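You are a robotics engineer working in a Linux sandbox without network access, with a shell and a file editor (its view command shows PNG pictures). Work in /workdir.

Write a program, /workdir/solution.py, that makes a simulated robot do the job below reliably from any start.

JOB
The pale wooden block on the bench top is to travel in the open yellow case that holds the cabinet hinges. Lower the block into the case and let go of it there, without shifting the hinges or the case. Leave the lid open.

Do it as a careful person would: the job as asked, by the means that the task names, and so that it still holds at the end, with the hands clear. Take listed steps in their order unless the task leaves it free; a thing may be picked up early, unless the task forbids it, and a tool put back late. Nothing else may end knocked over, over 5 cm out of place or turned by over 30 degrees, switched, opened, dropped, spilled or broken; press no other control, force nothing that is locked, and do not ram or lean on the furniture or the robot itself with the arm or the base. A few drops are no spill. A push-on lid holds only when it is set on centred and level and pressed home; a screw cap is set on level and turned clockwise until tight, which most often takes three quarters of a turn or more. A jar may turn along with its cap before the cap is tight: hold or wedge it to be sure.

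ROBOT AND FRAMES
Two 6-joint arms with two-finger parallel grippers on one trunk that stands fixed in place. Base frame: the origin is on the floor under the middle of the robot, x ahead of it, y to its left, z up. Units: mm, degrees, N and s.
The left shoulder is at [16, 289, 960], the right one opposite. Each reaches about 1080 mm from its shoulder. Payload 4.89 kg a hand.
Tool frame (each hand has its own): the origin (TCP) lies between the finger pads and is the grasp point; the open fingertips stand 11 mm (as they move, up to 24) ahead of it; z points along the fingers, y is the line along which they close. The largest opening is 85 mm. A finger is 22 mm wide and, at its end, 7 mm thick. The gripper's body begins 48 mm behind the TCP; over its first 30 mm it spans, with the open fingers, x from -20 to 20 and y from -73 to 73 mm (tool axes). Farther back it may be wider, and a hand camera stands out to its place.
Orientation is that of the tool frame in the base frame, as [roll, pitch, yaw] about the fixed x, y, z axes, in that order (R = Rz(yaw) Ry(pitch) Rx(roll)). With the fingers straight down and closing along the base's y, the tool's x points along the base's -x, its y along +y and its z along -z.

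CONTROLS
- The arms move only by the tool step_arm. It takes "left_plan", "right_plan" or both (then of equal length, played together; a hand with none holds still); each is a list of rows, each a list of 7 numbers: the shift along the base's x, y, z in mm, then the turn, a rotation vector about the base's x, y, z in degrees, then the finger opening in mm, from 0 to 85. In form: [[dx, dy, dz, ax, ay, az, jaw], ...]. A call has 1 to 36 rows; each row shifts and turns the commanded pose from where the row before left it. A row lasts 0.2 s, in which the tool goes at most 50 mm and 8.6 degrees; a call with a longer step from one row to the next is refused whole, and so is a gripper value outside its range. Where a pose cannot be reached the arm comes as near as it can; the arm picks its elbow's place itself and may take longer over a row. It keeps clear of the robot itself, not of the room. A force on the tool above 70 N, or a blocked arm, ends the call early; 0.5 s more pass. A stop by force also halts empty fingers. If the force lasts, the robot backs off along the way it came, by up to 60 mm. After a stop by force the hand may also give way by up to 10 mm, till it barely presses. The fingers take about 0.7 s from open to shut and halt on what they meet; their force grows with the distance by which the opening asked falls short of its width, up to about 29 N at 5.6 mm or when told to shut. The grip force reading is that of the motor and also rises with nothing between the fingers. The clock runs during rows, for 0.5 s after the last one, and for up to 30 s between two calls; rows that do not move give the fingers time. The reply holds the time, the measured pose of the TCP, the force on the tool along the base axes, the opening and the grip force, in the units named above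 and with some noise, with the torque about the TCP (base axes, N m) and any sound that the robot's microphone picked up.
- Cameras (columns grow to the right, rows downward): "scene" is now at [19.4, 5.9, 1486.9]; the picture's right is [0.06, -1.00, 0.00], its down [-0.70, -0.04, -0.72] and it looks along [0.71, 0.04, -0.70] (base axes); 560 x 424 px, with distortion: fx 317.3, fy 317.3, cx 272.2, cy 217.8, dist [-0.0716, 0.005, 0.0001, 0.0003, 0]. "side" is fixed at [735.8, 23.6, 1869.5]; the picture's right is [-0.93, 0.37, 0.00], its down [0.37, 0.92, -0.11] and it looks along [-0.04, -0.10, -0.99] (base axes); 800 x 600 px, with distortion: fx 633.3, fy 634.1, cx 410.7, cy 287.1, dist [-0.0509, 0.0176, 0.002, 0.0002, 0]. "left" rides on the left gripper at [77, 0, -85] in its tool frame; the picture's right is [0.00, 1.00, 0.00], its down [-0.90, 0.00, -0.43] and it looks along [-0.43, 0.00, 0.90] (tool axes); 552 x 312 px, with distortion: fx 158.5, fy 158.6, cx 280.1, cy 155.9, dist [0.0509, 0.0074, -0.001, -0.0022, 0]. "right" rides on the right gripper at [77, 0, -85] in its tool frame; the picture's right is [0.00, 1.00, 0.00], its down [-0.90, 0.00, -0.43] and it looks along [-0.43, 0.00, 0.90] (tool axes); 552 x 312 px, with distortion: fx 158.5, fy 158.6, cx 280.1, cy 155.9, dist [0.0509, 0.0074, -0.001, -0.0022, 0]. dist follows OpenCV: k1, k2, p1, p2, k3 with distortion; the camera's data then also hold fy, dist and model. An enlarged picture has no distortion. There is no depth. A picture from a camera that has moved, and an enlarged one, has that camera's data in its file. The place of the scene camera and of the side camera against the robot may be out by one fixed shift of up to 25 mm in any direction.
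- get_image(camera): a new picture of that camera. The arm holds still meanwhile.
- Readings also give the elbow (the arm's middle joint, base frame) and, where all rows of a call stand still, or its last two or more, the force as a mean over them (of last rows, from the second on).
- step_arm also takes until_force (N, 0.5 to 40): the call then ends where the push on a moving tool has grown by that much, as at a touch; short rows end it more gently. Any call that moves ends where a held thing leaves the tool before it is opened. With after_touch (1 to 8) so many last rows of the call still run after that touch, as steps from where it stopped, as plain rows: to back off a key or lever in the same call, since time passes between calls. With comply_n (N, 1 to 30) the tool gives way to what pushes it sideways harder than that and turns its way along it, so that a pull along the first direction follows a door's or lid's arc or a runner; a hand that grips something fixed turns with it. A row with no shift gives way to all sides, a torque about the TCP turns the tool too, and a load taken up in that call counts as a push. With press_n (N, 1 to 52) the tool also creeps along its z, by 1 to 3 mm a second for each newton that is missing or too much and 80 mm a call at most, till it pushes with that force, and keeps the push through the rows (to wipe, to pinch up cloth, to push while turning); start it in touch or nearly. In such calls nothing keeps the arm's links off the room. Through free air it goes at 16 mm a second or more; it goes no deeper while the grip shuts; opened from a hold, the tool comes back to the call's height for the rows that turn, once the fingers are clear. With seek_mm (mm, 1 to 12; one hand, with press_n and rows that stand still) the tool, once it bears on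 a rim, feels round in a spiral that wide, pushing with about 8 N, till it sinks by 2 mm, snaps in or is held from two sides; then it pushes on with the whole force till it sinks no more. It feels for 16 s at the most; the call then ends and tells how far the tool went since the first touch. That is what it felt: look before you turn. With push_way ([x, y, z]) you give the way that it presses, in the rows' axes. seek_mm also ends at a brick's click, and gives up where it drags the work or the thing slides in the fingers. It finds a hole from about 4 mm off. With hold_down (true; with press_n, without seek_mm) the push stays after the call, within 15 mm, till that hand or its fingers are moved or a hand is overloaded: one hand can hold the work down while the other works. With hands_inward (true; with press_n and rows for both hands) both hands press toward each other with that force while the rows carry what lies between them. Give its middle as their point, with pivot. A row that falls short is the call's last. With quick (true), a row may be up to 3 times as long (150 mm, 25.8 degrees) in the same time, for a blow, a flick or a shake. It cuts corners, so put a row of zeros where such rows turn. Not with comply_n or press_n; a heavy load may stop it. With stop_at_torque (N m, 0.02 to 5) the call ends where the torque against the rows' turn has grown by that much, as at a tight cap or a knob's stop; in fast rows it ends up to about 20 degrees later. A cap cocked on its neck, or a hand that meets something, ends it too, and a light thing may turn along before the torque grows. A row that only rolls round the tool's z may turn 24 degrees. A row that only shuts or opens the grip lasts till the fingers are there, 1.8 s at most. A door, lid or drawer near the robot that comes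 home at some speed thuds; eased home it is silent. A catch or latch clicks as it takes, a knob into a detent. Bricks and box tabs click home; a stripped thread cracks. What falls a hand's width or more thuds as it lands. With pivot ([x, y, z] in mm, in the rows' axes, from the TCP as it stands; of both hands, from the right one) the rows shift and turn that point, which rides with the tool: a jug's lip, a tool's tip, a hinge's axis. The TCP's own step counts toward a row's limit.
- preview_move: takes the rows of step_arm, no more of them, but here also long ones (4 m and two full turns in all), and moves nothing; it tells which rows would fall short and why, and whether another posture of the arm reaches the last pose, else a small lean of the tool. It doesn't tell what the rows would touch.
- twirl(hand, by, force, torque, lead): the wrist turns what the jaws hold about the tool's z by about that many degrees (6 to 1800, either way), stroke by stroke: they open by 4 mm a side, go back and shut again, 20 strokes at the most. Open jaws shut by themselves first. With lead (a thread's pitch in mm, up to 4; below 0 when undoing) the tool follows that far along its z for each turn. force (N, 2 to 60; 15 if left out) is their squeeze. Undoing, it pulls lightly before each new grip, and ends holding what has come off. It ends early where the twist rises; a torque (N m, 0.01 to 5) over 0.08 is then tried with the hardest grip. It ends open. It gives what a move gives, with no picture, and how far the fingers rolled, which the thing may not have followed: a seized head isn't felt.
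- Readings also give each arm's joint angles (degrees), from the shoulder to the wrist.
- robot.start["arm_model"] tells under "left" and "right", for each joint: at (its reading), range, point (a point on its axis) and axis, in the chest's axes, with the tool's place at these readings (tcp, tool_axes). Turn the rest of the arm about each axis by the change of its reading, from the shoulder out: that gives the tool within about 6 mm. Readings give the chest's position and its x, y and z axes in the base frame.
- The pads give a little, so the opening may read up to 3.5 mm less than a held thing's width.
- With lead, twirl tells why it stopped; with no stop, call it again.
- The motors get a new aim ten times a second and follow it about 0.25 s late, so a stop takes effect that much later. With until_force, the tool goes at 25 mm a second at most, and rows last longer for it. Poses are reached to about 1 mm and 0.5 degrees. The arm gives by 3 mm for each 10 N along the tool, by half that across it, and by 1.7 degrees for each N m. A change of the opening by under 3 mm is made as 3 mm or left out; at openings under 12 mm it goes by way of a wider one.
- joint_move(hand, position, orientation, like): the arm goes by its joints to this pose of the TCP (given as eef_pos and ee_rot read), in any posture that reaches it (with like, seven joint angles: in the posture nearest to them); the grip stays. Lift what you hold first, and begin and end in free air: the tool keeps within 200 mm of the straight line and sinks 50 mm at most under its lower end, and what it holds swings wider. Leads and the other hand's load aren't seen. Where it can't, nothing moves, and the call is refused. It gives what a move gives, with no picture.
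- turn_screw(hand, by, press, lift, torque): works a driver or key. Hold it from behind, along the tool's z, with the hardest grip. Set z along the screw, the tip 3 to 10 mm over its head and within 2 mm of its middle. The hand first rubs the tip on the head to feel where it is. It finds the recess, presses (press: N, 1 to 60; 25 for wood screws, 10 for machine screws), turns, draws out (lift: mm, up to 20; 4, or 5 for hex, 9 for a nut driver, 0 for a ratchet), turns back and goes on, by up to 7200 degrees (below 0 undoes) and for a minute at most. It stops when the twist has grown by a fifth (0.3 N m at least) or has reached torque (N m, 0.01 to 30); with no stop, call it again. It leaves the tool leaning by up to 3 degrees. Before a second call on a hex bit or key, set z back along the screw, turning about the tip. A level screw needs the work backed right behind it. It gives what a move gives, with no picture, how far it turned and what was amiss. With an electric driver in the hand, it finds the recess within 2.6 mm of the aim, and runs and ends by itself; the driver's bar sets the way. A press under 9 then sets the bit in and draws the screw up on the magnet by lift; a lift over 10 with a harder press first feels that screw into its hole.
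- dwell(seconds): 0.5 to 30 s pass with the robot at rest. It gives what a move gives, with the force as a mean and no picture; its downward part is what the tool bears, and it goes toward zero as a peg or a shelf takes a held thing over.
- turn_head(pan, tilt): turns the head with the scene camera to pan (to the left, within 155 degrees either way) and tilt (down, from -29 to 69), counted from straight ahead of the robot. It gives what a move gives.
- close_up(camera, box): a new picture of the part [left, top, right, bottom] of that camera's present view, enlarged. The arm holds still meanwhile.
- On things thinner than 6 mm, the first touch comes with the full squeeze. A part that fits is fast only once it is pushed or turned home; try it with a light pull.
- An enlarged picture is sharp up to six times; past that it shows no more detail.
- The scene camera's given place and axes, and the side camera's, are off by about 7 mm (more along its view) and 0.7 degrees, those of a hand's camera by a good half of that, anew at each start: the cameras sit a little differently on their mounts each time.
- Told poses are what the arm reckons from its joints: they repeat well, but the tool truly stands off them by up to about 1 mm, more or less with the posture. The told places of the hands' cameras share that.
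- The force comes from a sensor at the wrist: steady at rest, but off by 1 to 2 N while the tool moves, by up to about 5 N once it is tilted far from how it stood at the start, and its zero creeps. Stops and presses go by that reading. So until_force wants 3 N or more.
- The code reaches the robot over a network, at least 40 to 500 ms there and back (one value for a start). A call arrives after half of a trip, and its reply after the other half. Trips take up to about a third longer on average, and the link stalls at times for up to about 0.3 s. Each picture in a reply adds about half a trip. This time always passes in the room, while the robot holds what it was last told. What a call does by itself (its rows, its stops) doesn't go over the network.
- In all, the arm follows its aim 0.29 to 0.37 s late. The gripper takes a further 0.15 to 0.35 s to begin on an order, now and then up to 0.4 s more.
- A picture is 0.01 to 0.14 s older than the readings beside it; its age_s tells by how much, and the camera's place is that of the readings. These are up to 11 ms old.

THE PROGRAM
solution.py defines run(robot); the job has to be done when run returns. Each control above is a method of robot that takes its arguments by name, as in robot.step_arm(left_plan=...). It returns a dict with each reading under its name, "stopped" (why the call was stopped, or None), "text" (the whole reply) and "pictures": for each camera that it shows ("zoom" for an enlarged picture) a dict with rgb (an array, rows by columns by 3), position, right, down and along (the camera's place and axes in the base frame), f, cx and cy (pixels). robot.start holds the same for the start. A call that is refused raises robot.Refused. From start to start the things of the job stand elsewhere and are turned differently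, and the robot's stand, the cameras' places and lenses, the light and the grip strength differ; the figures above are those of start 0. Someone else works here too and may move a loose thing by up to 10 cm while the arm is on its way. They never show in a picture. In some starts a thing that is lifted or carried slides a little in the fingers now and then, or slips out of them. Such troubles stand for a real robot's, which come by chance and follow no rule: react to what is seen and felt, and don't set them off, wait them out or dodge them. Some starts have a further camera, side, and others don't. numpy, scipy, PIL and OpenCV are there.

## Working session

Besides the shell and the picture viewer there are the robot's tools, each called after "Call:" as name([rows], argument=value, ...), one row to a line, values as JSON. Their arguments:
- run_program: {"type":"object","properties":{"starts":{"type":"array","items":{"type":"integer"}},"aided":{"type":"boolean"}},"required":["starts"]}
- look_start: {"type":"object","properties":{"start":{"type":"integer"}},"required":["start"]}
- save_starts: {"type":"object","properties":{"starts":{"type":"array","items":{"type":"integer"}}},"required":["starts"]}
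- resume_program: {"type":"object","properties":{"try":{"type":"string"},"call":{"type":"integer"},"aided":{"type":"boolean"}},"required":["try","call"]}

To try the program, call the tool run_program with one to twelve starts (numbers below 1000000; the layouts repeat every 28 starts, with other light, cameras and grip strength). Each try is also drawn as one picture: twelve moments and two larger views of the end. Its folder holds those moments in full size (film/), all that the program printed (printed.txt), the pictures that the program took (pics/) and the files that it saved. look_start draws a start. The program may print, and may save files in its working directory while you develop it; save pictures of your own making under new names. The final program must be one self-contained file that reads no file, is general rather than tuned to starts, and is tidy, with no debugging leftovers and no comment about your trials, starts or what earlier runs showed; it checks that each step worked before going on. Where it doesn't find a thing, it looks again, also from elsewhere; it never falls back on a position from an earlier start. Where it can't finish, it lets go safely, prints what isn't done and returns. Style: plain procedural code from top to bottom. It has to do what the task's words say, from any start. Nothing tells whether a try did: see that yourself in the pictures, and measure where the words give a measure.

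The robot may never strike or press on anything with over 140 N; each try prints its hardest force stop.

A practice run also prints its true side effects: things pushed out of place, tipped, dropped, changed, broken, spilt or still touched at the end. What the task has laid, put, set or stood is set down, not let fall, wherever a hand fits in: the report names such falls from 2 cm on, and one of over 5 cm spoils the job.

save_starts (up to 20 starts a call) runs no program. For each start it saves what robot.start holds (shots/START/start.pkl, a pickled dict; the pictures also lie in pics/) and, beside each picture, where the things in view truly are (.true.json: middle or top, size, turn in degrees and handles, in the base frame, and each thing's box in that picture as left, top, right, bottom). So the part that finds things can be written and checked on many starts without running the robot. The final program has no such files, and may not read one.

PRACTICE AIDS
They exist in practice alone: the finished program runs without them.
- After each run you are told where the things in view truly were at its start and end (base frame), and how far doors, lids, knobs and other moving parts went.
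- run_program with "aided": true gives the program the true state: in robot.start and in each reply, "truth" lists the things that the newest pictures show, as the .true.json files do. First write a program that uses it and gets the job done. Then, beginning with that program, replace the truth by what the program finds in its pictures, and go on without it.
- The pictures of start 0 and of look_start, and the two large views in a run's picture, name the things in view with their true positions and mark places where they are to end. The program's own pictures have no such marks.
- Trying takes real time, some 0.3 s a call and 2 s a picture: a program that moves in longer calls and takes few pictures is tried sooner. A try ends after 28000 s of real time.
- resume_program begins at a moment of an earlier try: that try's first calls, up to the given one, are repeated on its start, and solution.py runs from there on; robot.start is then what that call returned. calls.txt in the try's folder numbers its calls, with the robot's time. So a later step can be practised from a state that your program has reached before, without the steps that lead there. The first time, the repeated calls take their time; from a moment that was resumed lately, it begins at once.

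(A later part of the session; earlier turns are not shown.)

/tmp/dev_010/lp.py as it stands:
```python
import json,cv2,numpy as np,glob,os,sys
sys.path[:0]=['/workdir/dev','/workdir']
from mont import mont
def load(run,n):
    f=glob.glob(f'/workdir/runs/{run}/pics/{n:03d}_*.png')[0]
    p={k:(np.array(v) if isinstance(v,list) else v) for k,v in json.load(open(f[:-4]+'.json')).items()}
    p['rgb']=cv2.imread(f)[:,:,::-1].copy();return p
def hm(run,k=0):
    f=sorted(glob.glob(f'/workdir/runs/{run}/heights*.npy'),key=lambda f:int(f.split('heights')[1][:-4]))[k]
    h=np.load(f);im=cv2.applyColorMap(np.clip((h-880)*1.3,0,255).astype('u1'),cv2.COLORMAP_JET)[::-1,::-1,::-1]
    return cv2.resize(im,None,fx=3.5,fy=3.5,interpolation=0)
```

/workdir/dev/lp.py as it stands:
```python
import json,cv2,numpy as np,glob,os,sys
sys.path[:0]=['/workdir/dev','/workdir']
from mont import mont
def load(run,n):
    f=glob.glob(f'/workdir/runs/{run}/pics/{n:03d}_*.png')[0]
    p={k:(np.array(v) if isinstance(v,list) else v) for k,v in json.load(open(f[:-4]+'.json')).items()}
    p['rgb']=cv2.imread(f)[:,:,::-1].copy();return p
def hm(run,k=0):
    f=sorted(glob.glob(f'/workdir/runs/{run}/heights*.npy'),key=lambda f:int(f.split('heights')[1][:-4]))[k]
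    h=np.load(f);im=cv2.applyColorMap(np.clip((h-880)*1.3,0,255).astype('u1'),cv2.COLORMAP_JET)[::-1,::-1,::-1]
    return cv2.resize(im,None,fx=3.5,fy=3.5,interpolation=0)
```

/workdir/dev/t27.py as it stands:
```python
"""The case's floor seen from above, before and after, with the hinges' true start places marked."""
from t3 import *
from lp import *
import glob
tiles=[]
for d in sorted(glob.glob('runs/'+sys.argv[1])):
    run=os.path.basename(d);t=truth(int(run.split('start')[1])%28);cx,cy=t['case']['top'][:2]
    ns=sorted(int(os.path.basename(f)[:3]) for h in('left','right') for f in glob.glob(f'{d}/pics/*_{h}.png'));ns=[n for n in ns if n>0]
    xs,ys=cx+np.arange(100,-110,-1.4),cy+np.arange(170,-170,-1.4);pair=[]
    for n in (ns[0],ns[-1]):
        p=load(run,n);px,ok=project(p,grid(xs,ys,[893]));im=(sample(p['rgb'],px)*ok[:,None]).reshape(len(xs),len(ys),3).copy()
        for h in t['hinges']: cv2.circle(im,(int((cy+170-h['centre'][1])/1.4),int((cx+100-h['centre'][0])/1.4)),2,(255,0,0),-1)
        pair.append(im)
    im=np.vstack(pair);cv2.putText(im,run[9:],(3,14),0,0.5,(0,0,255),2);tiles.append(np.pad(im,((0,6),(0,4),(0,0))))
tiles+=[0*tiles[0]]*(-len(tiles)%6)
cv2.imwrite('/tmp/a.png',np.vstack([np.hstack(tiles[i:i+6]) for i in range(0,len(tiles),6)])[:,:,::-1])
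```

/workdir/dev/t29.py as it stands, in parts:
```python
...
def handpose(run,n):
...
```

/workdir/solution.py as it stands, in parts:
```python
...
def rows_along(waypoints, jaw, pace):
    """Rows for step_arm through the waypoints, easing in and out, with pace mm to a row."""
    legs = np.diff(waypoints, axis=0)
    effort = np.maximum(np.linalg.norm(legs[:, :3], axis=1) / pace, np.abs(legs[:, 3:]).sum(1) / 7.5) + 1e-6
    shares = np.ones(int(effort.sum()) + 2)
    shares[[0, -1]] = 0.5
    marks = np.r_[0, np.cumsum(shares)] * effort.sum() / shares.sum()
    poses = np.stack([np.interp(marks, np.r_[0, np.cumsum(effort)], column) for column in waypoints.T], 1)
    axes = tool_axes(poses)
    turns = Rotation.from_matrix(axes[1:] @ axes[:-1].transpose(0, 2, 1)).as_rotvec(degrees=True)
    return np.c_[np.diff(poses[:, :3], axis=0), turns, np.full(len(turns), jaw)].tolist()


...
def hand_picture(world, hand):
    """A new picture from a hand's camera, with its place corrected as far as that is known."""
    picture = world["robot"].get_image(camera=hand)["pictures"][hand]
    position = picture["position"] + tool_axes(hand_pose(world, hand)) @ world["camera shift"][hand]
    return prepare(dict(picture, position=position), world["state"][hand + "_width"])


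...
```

Call:
run_program(starts=[5619,5621,5622,5623,5624,5625,5626,5627])

```text
start 5619: the program ran to its end; ended at 75 s after 29 calls; force stops 0; side effects: none; picture: runs/023_start5619/film.png
truly, at the start (base frame, mm): cleat block middle [723.0, 306.0, 915.0], turned -37.0 degrees; hinge case top [802.0, -250.0, 885.0], turned -90.0 degrees; hinge case left latch middle [646.0, -137.0, 930.0], turned to 60.0 degrees (shut 0.0, open 60.0); hinge case right latch middle [646.0, -363.0, 930.0], turned to 60.0 degrees (shut 0.0, open 60.0); hinge case middle [779.0, -250.0, 922.0], turned -90.0 degrees; vise handle middle [595.0, 450.0, 942.0], turned to 0.0 degrees (shut 0.0, open 2700.0)
truly, at the end (base frame, mm): cleat block middle [752.0, -219.0, 920.0], turned 90.0 degrees; hinge case top [802.0, -250.0, 885.0], turned -90.0 degrees; vise handle middle [595.0, 450.0, 942.0], turned to 0.0 degrees (shut 0.0, open 2700.0); hinge case right latch middle [646.0, -363.0, 930.0], turned to 60.0 degrees (shut 0.0, open 60.0)
truly, parts that move: hinge case left latch turns from 0 (shut) to 60 (open) degrees: 60 at the start, 60 to 60 on the way, 60 at the end; hinge case right latch turns from 0 (shut) to 60 (open) degrees: 60 at the start, 60 to 60 on the way, 60 at the end; vise handle turns from 0 (shut) to 2700 (open) degrees: 0 at the start, 0 to 0 on the way, 0 at the end; hinge case lid turns from 0 (shut) to 100 (open) degrees: 100 at the start, 100 to 100 on the way, 100 at the end; sander pad turns from 0 (shut) to 360 (open) degrees: 0 at the start, 0 to 0 on the way, 0 at the end; vise jaw slides from 0 (shut) to 45 (open) mm: 0 at the start, 0 to 0 on the way, 0 at the end; palm sander switch turns from -24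 (shut) to 24 (open) degrees: -24 at the start, -24 to -24 on the way, -24 at the end
Done: the block is in the case, beside the hinges.

start 5621: the program ran to its end; ended at 63 s after 28 calls; force stops 0; side effects: none; picture: runs/023_start5621/film.png
truly, at the start (base frame, mm): cleat block middle [817.0, 259.0, 915.0], turned 66.0 degrees; hinge case top [910.0, -60.0, 885.0], turned -90.0 degrees; vise handle middle [595.0, 450.0, 942.0], turned to 0.0 degrees (shut 0.0, open 2700.0); vise jaw middle [728.0, 450.0, 953.0], slid to 0.0 (shut 0.0, open 45.0); hinge case left latch middle [754.0, 53.0, 930.0], turned to 60.0 degrees (shut 0.0, open 60.0)
truly, at the end (base frame, mm): cleat block middle [859.0, -25.0, 920.0], turned -90.0 degrees; hinge case top [910.0, -60.0, 885.0], turned -90.0 degrees; vise handle middle [595.0, 450.0, 942.0], turned to 0.0 degrees (shut 0.0, open 2700.0)
truly, parts that move: vise handle turns from 0 (shut) to 2700 (open) degrees: 0 at the start, 0 to 0 on the way, 0 at the end; vise jaw slides from 0 (shut) to 45 (open) mm: 0 at the start, 0 to 0 on the way, 0 at the end; hinge case left latch turns from 0 (shut) to 60 (open) degrees: 60 at the start, 60 to 60 on the way, 60 at the end; hinge case lid turns from 0 (shut) to 100 (open) degrees: 100 at the start, 100 to 100 on the way, 100 at the end; hinge case right latch turns from 0 (shut) to 60 (open) degrees: 60 at the start, 60 to 60 on the way, 60 at the end; sander pad turns from 0 (shut) to 360 (open) degrees: 0 at the start, 0 to 0 on the way, 0 at the end; palm sander switch turns from -24 (shut) to 24 (open) degrees: -24 at the start, -24 to -24 on the way, -24 at the end
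Done: the block is in the case, beside the hinges.

start 5622: the program ran to its end; ended at 64 s after 29 calls; force stops 0; side effects: none; picture: runs/023_start5622/film.png
truly, at the start (base frame, mm): cleat block middle [709.0, 328.0, 915.0], turned 89.0 degrees; hinge case top [910.0, -135.0, 885.0], turned -90.0 degrees; vise handle middle [595.0, 500.0, 942.0], turned to 0.0 degrees (shut 0.0, open 2700.0); vise jaw middle [728.0, 500.0, 953.0], slid to 0.0 (shut 0.0, open 45.0)
truly, at the end (base frame, mm): cleat block middle [862.0, -103.0, 920.0], turned -90.0 degrees; hinge case top [910.0, -135.0, 885.0], turned -90.0 degrees; vise handle middle [595.0, 500.0, 942.0], turned to 0.0 degrees (shut 0.0, open 2700.0)
truly, parts that move: vise handle turns from 0 (shut) to 2700 (open) degrees: 0 at the start, 0 to 0 on the way, 0 at the end; vise jaw slides from 0 (shut) to 45 (open) mm: 0 at the start, 0 to 0 on the way, 0 at the end; hinge case left latch turns from 0 (shut) to 60 (open) degrees: 60 at the start, 60 to 60 on the way, 60 at the end; hinge case lid turns from 0 (shut) to 100 (open) degrees: 100 at the start, 100 to 100 on the way, 100 at the end; palm sander switch turns from -24 (shut) to 24 (open) degrees: -24 at the start, -24 to -24 on the way, -24 at the end; hinge case right latch turns from 0 (shut) to 60 (open) degrees: 60 at the start, 60 to 60 on the way, 60 at the end; sander pad turns from 0 (shut) to 360 (open) degrees: 0 at the start, 0 to 0 on the way, 0 at the end
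Done: the block is in the case, beside the hinges.

start 5623: the program ran to its end; ended at 66 s after 28 calls; force stops 0; side effects: none; picture: runs/023_start5623/film.png
truly, at the start (base frame, mm): cleat block middle [1021.0, 256.0, 915.0], turned -10.0 degrees; hinge case top [910.0, -28.0, 885.0], turned -90.0 degrees
truly, at the end (base frame, mm): cleat block middle [860.0, 2.0, 920.0], turned -90.0 degrees; hinge case top [910.0, -28.0, 885.0], turned -90.0 degrees; vise handle middle [595.0, 500.0, 942.0], turned to 0.0 degrees (shut 0.0, open 2700.0)
truly, parts that move: vise handle turns from 0 (shut) to 2700 (open) degrees: 0 at the start, 0 to 0 on the way, 0 at the end; hinge case left latch turns from 0 (shut) to 60 (open) degrees: 60 at the start, 60 to 60 on the way, 60 at the end; hinge case lid turns from 0 (shut) to 100 (open) degrees: 100 at the start, 100 to 100 on the way, 100 at the end; palm sander switch turns from -24 (shut) to 24 (open) degrees: -24 at the start, -24 to -24 on the way, -24 at the end; hinge case right latch turns from 0 (shut) to 60 (open) degrees: 60 at the start, 60 to 60 on the way, 60 at the end; sander pad turns from 0 (shut) to 360 (open) degrees: 0 at the start, 0 to 0 on the way, 0 at the end; vise jaw slides from 0 (shut) to 45 (open) mm: 0 at the start, 0 to 0 on the way, 0 at the end
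Done: the block is in the case, beside the hinges.

start 5624: the program ran to its end; ended at 57 s after 28 calls; force stops 0; side effects: none; picture: runs/023_start5624/film.png
truly, at the start (base frame, mm): cleat block middle [656.0, 343.0, 915.0], turned -149.0 degrees; hinge case top [860.0, 24.0, 885.0], turned -90.0 degrees
truly, at the end (base frame, mm): cleat block middle [803.0, 44.0, 920.0], turned -90.0 degrees; hinge case top [860.0, 24.0, 885.0], turned -90.0 degrees; vise handle middle [545.0, 550.0, 942.0], turned to 0.0 degrees (shut 0.0, open 2700.0); vise jaw middle [678.0, 550.0, 953.0], slid to 0.0 (shut 0.0, open 45.0)
truly, parts that move: vise handle turns from 0 (shut) to 2700 (open) degrees: 0 at the start, 0 to 0 on the way, 0 at the end; vise jaw slides from 0 (shut) to 45 (open) mm: 0 at the start, 0 to 0 on the way, 0 at the end; hinge case left latch turns from 0 (shut) to 60 (open) degrees: 60 at the start, 60 to 60 on the way, 60 at the end; hinge case lid turns from 0 (shut) to 100 (open) degrees: 100 at the start, 100 to 100 on the way, 100 at the end; hinge case right latch turns from 0 (shut) to 60 (open) degrees: 60 at the start, 60 to 60 on the way, 60 at the end; palm sander switch turns from -24 (shut) to 24 (open) degrees: -24 at the start, -24 to -24 on the way, -24 at the end; sander pad turns from 0 (shut) to 360 (open) degrees: 0 at the start, 0 to 0 on the way, 0 at the end
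Done: the block is in the case, beside the hinges.

start 5625: the program ran to its end; ended at 64 s after 28 calls; force stops 0; side effects: none; picture: runs/023_start5625/film.png
truly, at the start (base frame, mm): cleat block middle [916.0, 371.0, 915.0], turned -98.0 degrees; hinge case top [960.0, -20.0, 885.0], turned -90.0 degrees; vise handle middle [645.0, 550.0, 942.0], turned to 0.0 degrees (shut 0.0, open 2700.0); hinge case left latch middle [804.0, 93.0, 930.0], turned to 60.0 degrees (shut 0.0, open 60.0)
truly, at the end (base frame, mm): cleat block middle [913.0, 12.0, 920.0], turned 90.0 degrees; hinge case top [960.0, -20.0, 885.0], turned -90.0 degrees; vise handle middle [645.0, 550.0, 942.0], turned to 0.0 degrees (shut 0.0, open 2700.0)
truly, parts that move: vise handle turns from 0 (shut) to 2700 (open) degrees: 0 at the start, 0 to 0 on the way, 0 at the end; hinge case left latch turns from 0 (shut) to 60 (open) degrees: 60 at the start, 60 to 60 on the way, 60 at the end; hinge case lid turns from 0 (shut) to 100 (open) degrees: 100 at the start, 100 to 100 on the way, 100 at the end; palm sander switch turns from -24 (shut) to 24 (open) degrees: -24 at the start, -24 to -24 on the way, -24 at the end; hinge case right latch turns from 0 (shut) to 60 (open) degrees: 60 at the start, 60 to 60 on the way, 60 at the end; sander pad turns from 0 (shut) to 360 (open) degrees: 0 at the start, 0 to 0 on the way, 0 at the end; vise jaw slides from 0 (shut) to 45 (open) mm: 0 at the start, 0 to 0 on the way, 0 at the end
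Done: the block is in the case, beside the hinges.

start 5626: the program ran to its end; ended at 132 s after 52 calls; force stops 0; side effects: none; picture: runs/023_start5626/film.png
truly, at the start (base frame, mm): cleat block middle [953.0, 188.0, 915.0], turned -94.0 degrees; hinge case top [960.0, -199.0, 885.0], turned -90.0 degrees; vise handle middle [645.0, 450.0, 942.0], turned to 0.0 degrees (shut 0.0, open 2700.0); vise jaw middle [778.0, 450.0, 953.0], slid to 0.0 (shut 0.0, open 45.0)
truly, at the end (base frame, mm): cleat block middle [912.0, -229.0, 920.0], turned 90.0 degrees; hinge case top [960.0, -199.0, 885.0], turned -90.0 degrees; vise handle middle [645.0, 450.0, 942.0], turned to 0.0 degrees (shut 0.0, open 2700.0)
truly, parts that move: vise handle turns from 0 (shut) to 2700 (open) degrees: 0 at the start, 0 to 0 on the way, 0 at the end; vise jaw slides from 0 (shut) to 45 (open) mm: 0 at the start, 0 to 0 on the way, 0 at the end; hinge case right latch turns from 0 (shut) to 60 (open) degrees: 60 at the start, 60 to 60 on the way, 60 at the end; hinge case lid turns from 0 (shut) to 100 (open) degrees: 100 at the start, 100 to 100 on the way, 100 at the end; hinge case left latch turns from 0 (shut) to 60 (open) degrees: 60 at the start, 60 to 60 on the way, 60 at the end; nailer safety nose slides from 0 (shut) to 5 (open) mm: -0 at the start, -0 to -0 on the way, -0 at the end; palm sander switch turns from -24 (shut) to 24 (open) degrees: -24 at the start, -24 to -24 on the way, -24 at the end; sander pad turns from 0 (shut) to 360 (open) degrees: 0 at the start, 0 to 0 on the way, 0 at the end
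Done: the block is in the case, beside the hinges.

start 5627: the program ran to its end; ended at 73 s after 28 calls; force stops 0; side effects: none; picture: runs/023_start5627/film.png
truly, at the start (base frame, mm): cleat block middle [1001.0, 126.0, 915.0], turned -37.0 degrees; hinge case top [910.0, -130.0, 885.0], turned -90.0 degrees
truly, at the end (base frame, mm): cleat block middle [861.0, -99.0, 920.0], turned -90.0 degrees; hinge case top [910.0, -130.0, 885.0], turned -90.0 degrees; vise handle middle [595.0, 500.0, 942.0], turned to 0.0 degrees (shut 0.0, open 2700.0)
truly, parts that move: vise handle turns from 0 (shut) to 2700 (open) degrees: 0 at the start, 0 to 0 on the way, 0 at the end; hinge case left latch turns from 0 (shut) to 60 (open) degrees: 60 at the start, 60 to 60 on the way, 60 at the end; hinge case lid turns from 0 (shut) to 100 (open) degrees: 100 at the start, 100 to 100 on the way, 100 at the end; hinge case right latch turns from 0 (shut) to 60 (open) degrees: 60 at the start, 60 to 60 on the way, 60 at the end; palm sander switch turns from -24 (shut) to 24 (open) degrees: -24 at the start, -24 to -24 on the way, -24 at the end; sander pad turns from 0 (shut) to 360 (open) degrees: 0 at the start, 0 to 0 on the way, 0 at the end; vise jaw slides from 0 (shut) to 45 (open) mm: 0 at the start, 0 to 0 on the way, 0 at the end
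Done: the block is in the case, beside the hinges.
```

```bash
cd /workdir; python3 dev/t27.py '022*'; cp /tmp/a.png /tmp/b.png; python3 dev/t27.py '023*'; python3 - <<'EOF'
import cv2,numpy as np
a,b=cv2.imread('/tmp/b.png'),cv2.imread('/tmp/a.png');w=max(a.shape[1],b.shape[1])
cv2.imwrite('/tmp/c.png',np.vstack([np.pad(i,((0,0),(0,w-i.shape[1]),(0,0))) for i in(a,b)]))
import sys;sys.path[:0]=['dev']
from t29 import *
out=[]
for d in sorted(glob.glob('runs/02[123]*')):
    run=os.path.basename(d)
    ns=sorted(int(os.path.basename(f)[:3]) for h in('left','right') for f in glob.glob(f'{d}/pics/*_{h}.png'))
    out.append((round(float(handpose(run,ns[-2])[1][2]-946),1),run[9:]))
print(sorted(out,reverse=True))
EOF
for d in runs/02[123]*; do md5sum < $d/solution.py; done | uniq -c; md5sum solution.py; grep -n "#" solution.py | head -20; cut -d' ' -f1,2,4 runs/023_start5626/calls.txt | tr '\n' ';' | sed 's/step_arm/s/g;s/get_image/I/g'
```

```text
[(22.3, '5603'), (8.2, '5626'), (7.5, '5600'), (6.5, '5619'), (5.8, '5624'), (4.7, '5625'), (4.4, '5612'), (3.8, '5608'), (3.6, '5605'), (2.8, '5609'), (2.7, '5616'), (1.2, '5615'), (1.1, '5604'), (1.1, '5601'), (0.8, '5622'), (0.8, '5621'), (0.8, '5611'), (0.7, '5618'), (0.7, '5613'), (0.6, '5614'), (0.5, '5607'), (0.4, '5617'), (0.4, '5602'), (0.3, '5610'), (0.3, '5606'), (0.1, '5627'), (0.0, '5623'), (-0.6, '5620')]
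     28 5200b0d3c62e1b9530f731707f1d1d44  -
5200b0d3c62e1b9530f731707f1d1d44  solution.py
26:# The block is held across its width, 9 mm in from a face. Unless it is on edge, it is held at a
27:# slant, from which a quarter turn takes it from flat to on end, and from on end to on edge.
39:# Corners of the open gripper, its camera and the wrist, in the tool frame.
46:# ---------------------------------------------------------------- geometry
124:# ---------------------------------------------------------------- seeing
400:# ---------------------------------------------------------------- planning
582:# ---------------------------------------------------------------- moving
696:# ---------------------------------------------------------------- looking
857:# ---------------------------------------------------------------- the job
1 2.8 s;2 5.5 s;3 6.8 turn_head;4 7.0 I;5 7.4 close_up;6 7.7 close_up;7 12.7 s;8 12.9 I;9 19.2 s;10 22.6 s;11 22.8 I;12 30.1 s;13 30.2 I;14 32.0 s;15 35.9 s;16 36.1 I;17 40.3 s;18 42.7 s;19 42.9 I;20 45.2 s;21 53.4 s;22 57.6 s;23 57.8 I;24 59.2 s;25 62.2 s;26 63.8 s;27 64.0 I;28 65.8 s;29 68.4 s;30 75.6 s;31 75.8 I;32 81.2 s;33 88.1 s;34 88.3 I;35 90.1 s;36 94.0 s;37 94.2 I;38 98.4 s;39 100.8 s;40 101.0 I;41 103.2 s;42 111.3 s;43 112.8 s;44 113.0 I;45 114.7 s;46 120.3 s;47 122.8 s;48 123.0 I;49 124.9 s;50 127.5 s;51 127.6 I;52 132.3 s;
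```

View /tmp/c.png

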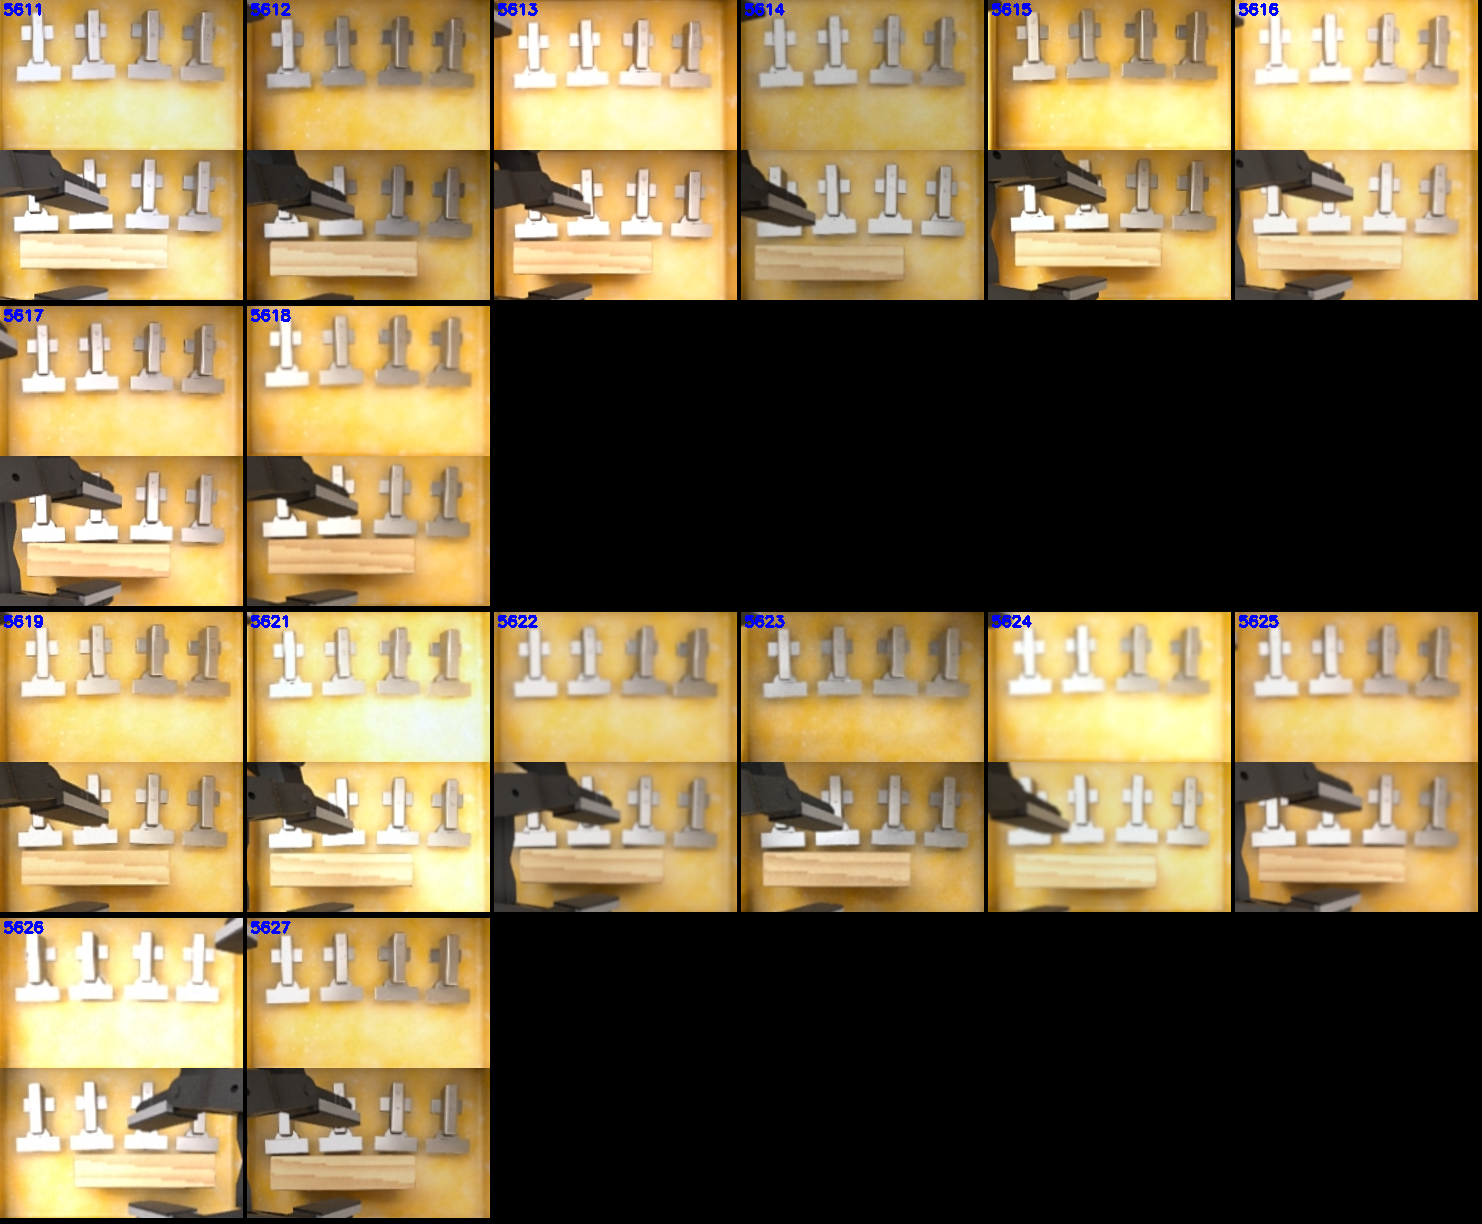

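View /workdir/runs/023_start5626/film.png

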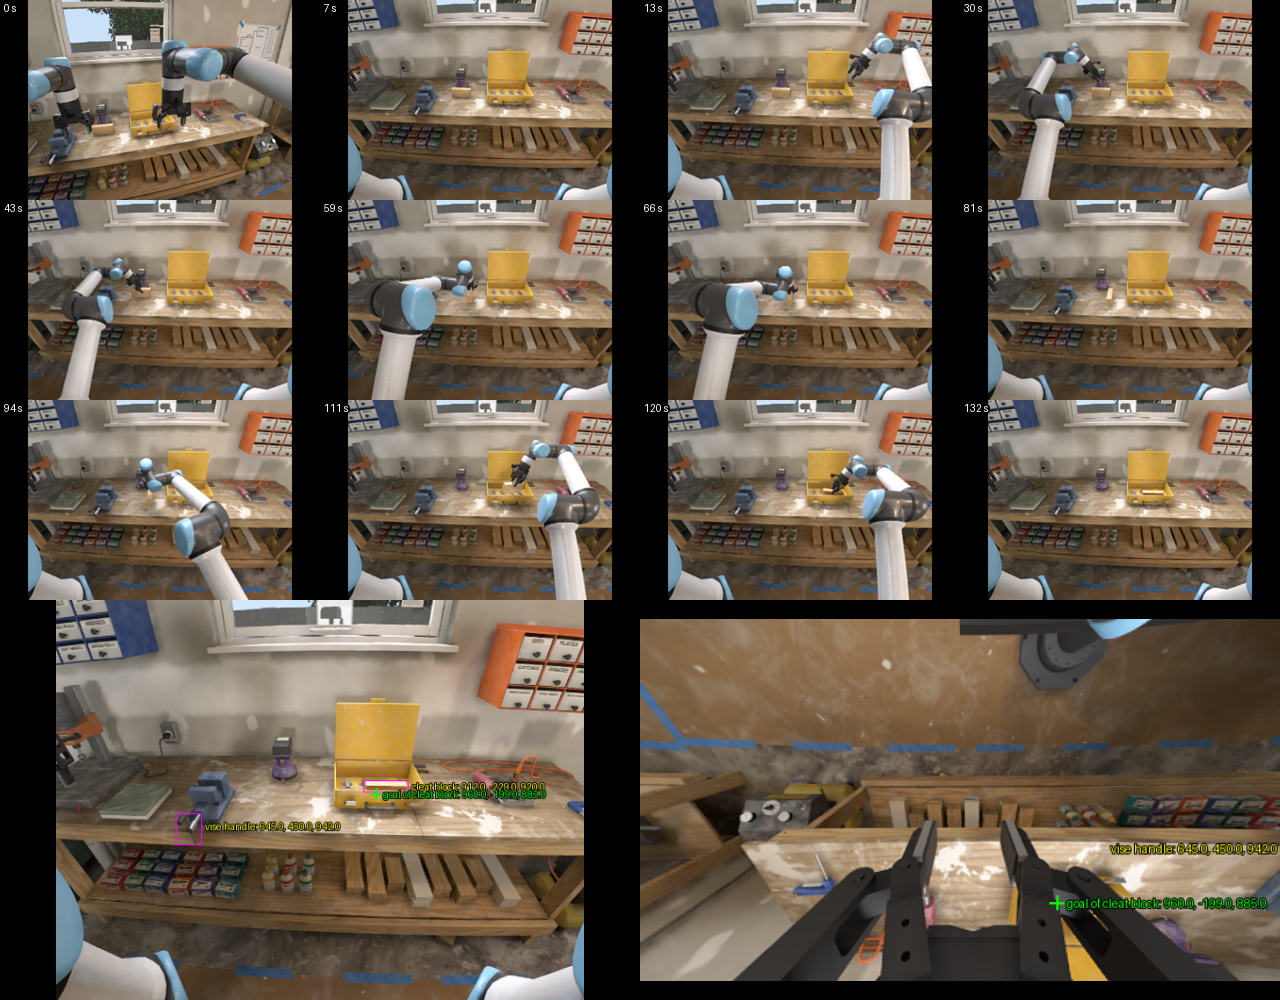

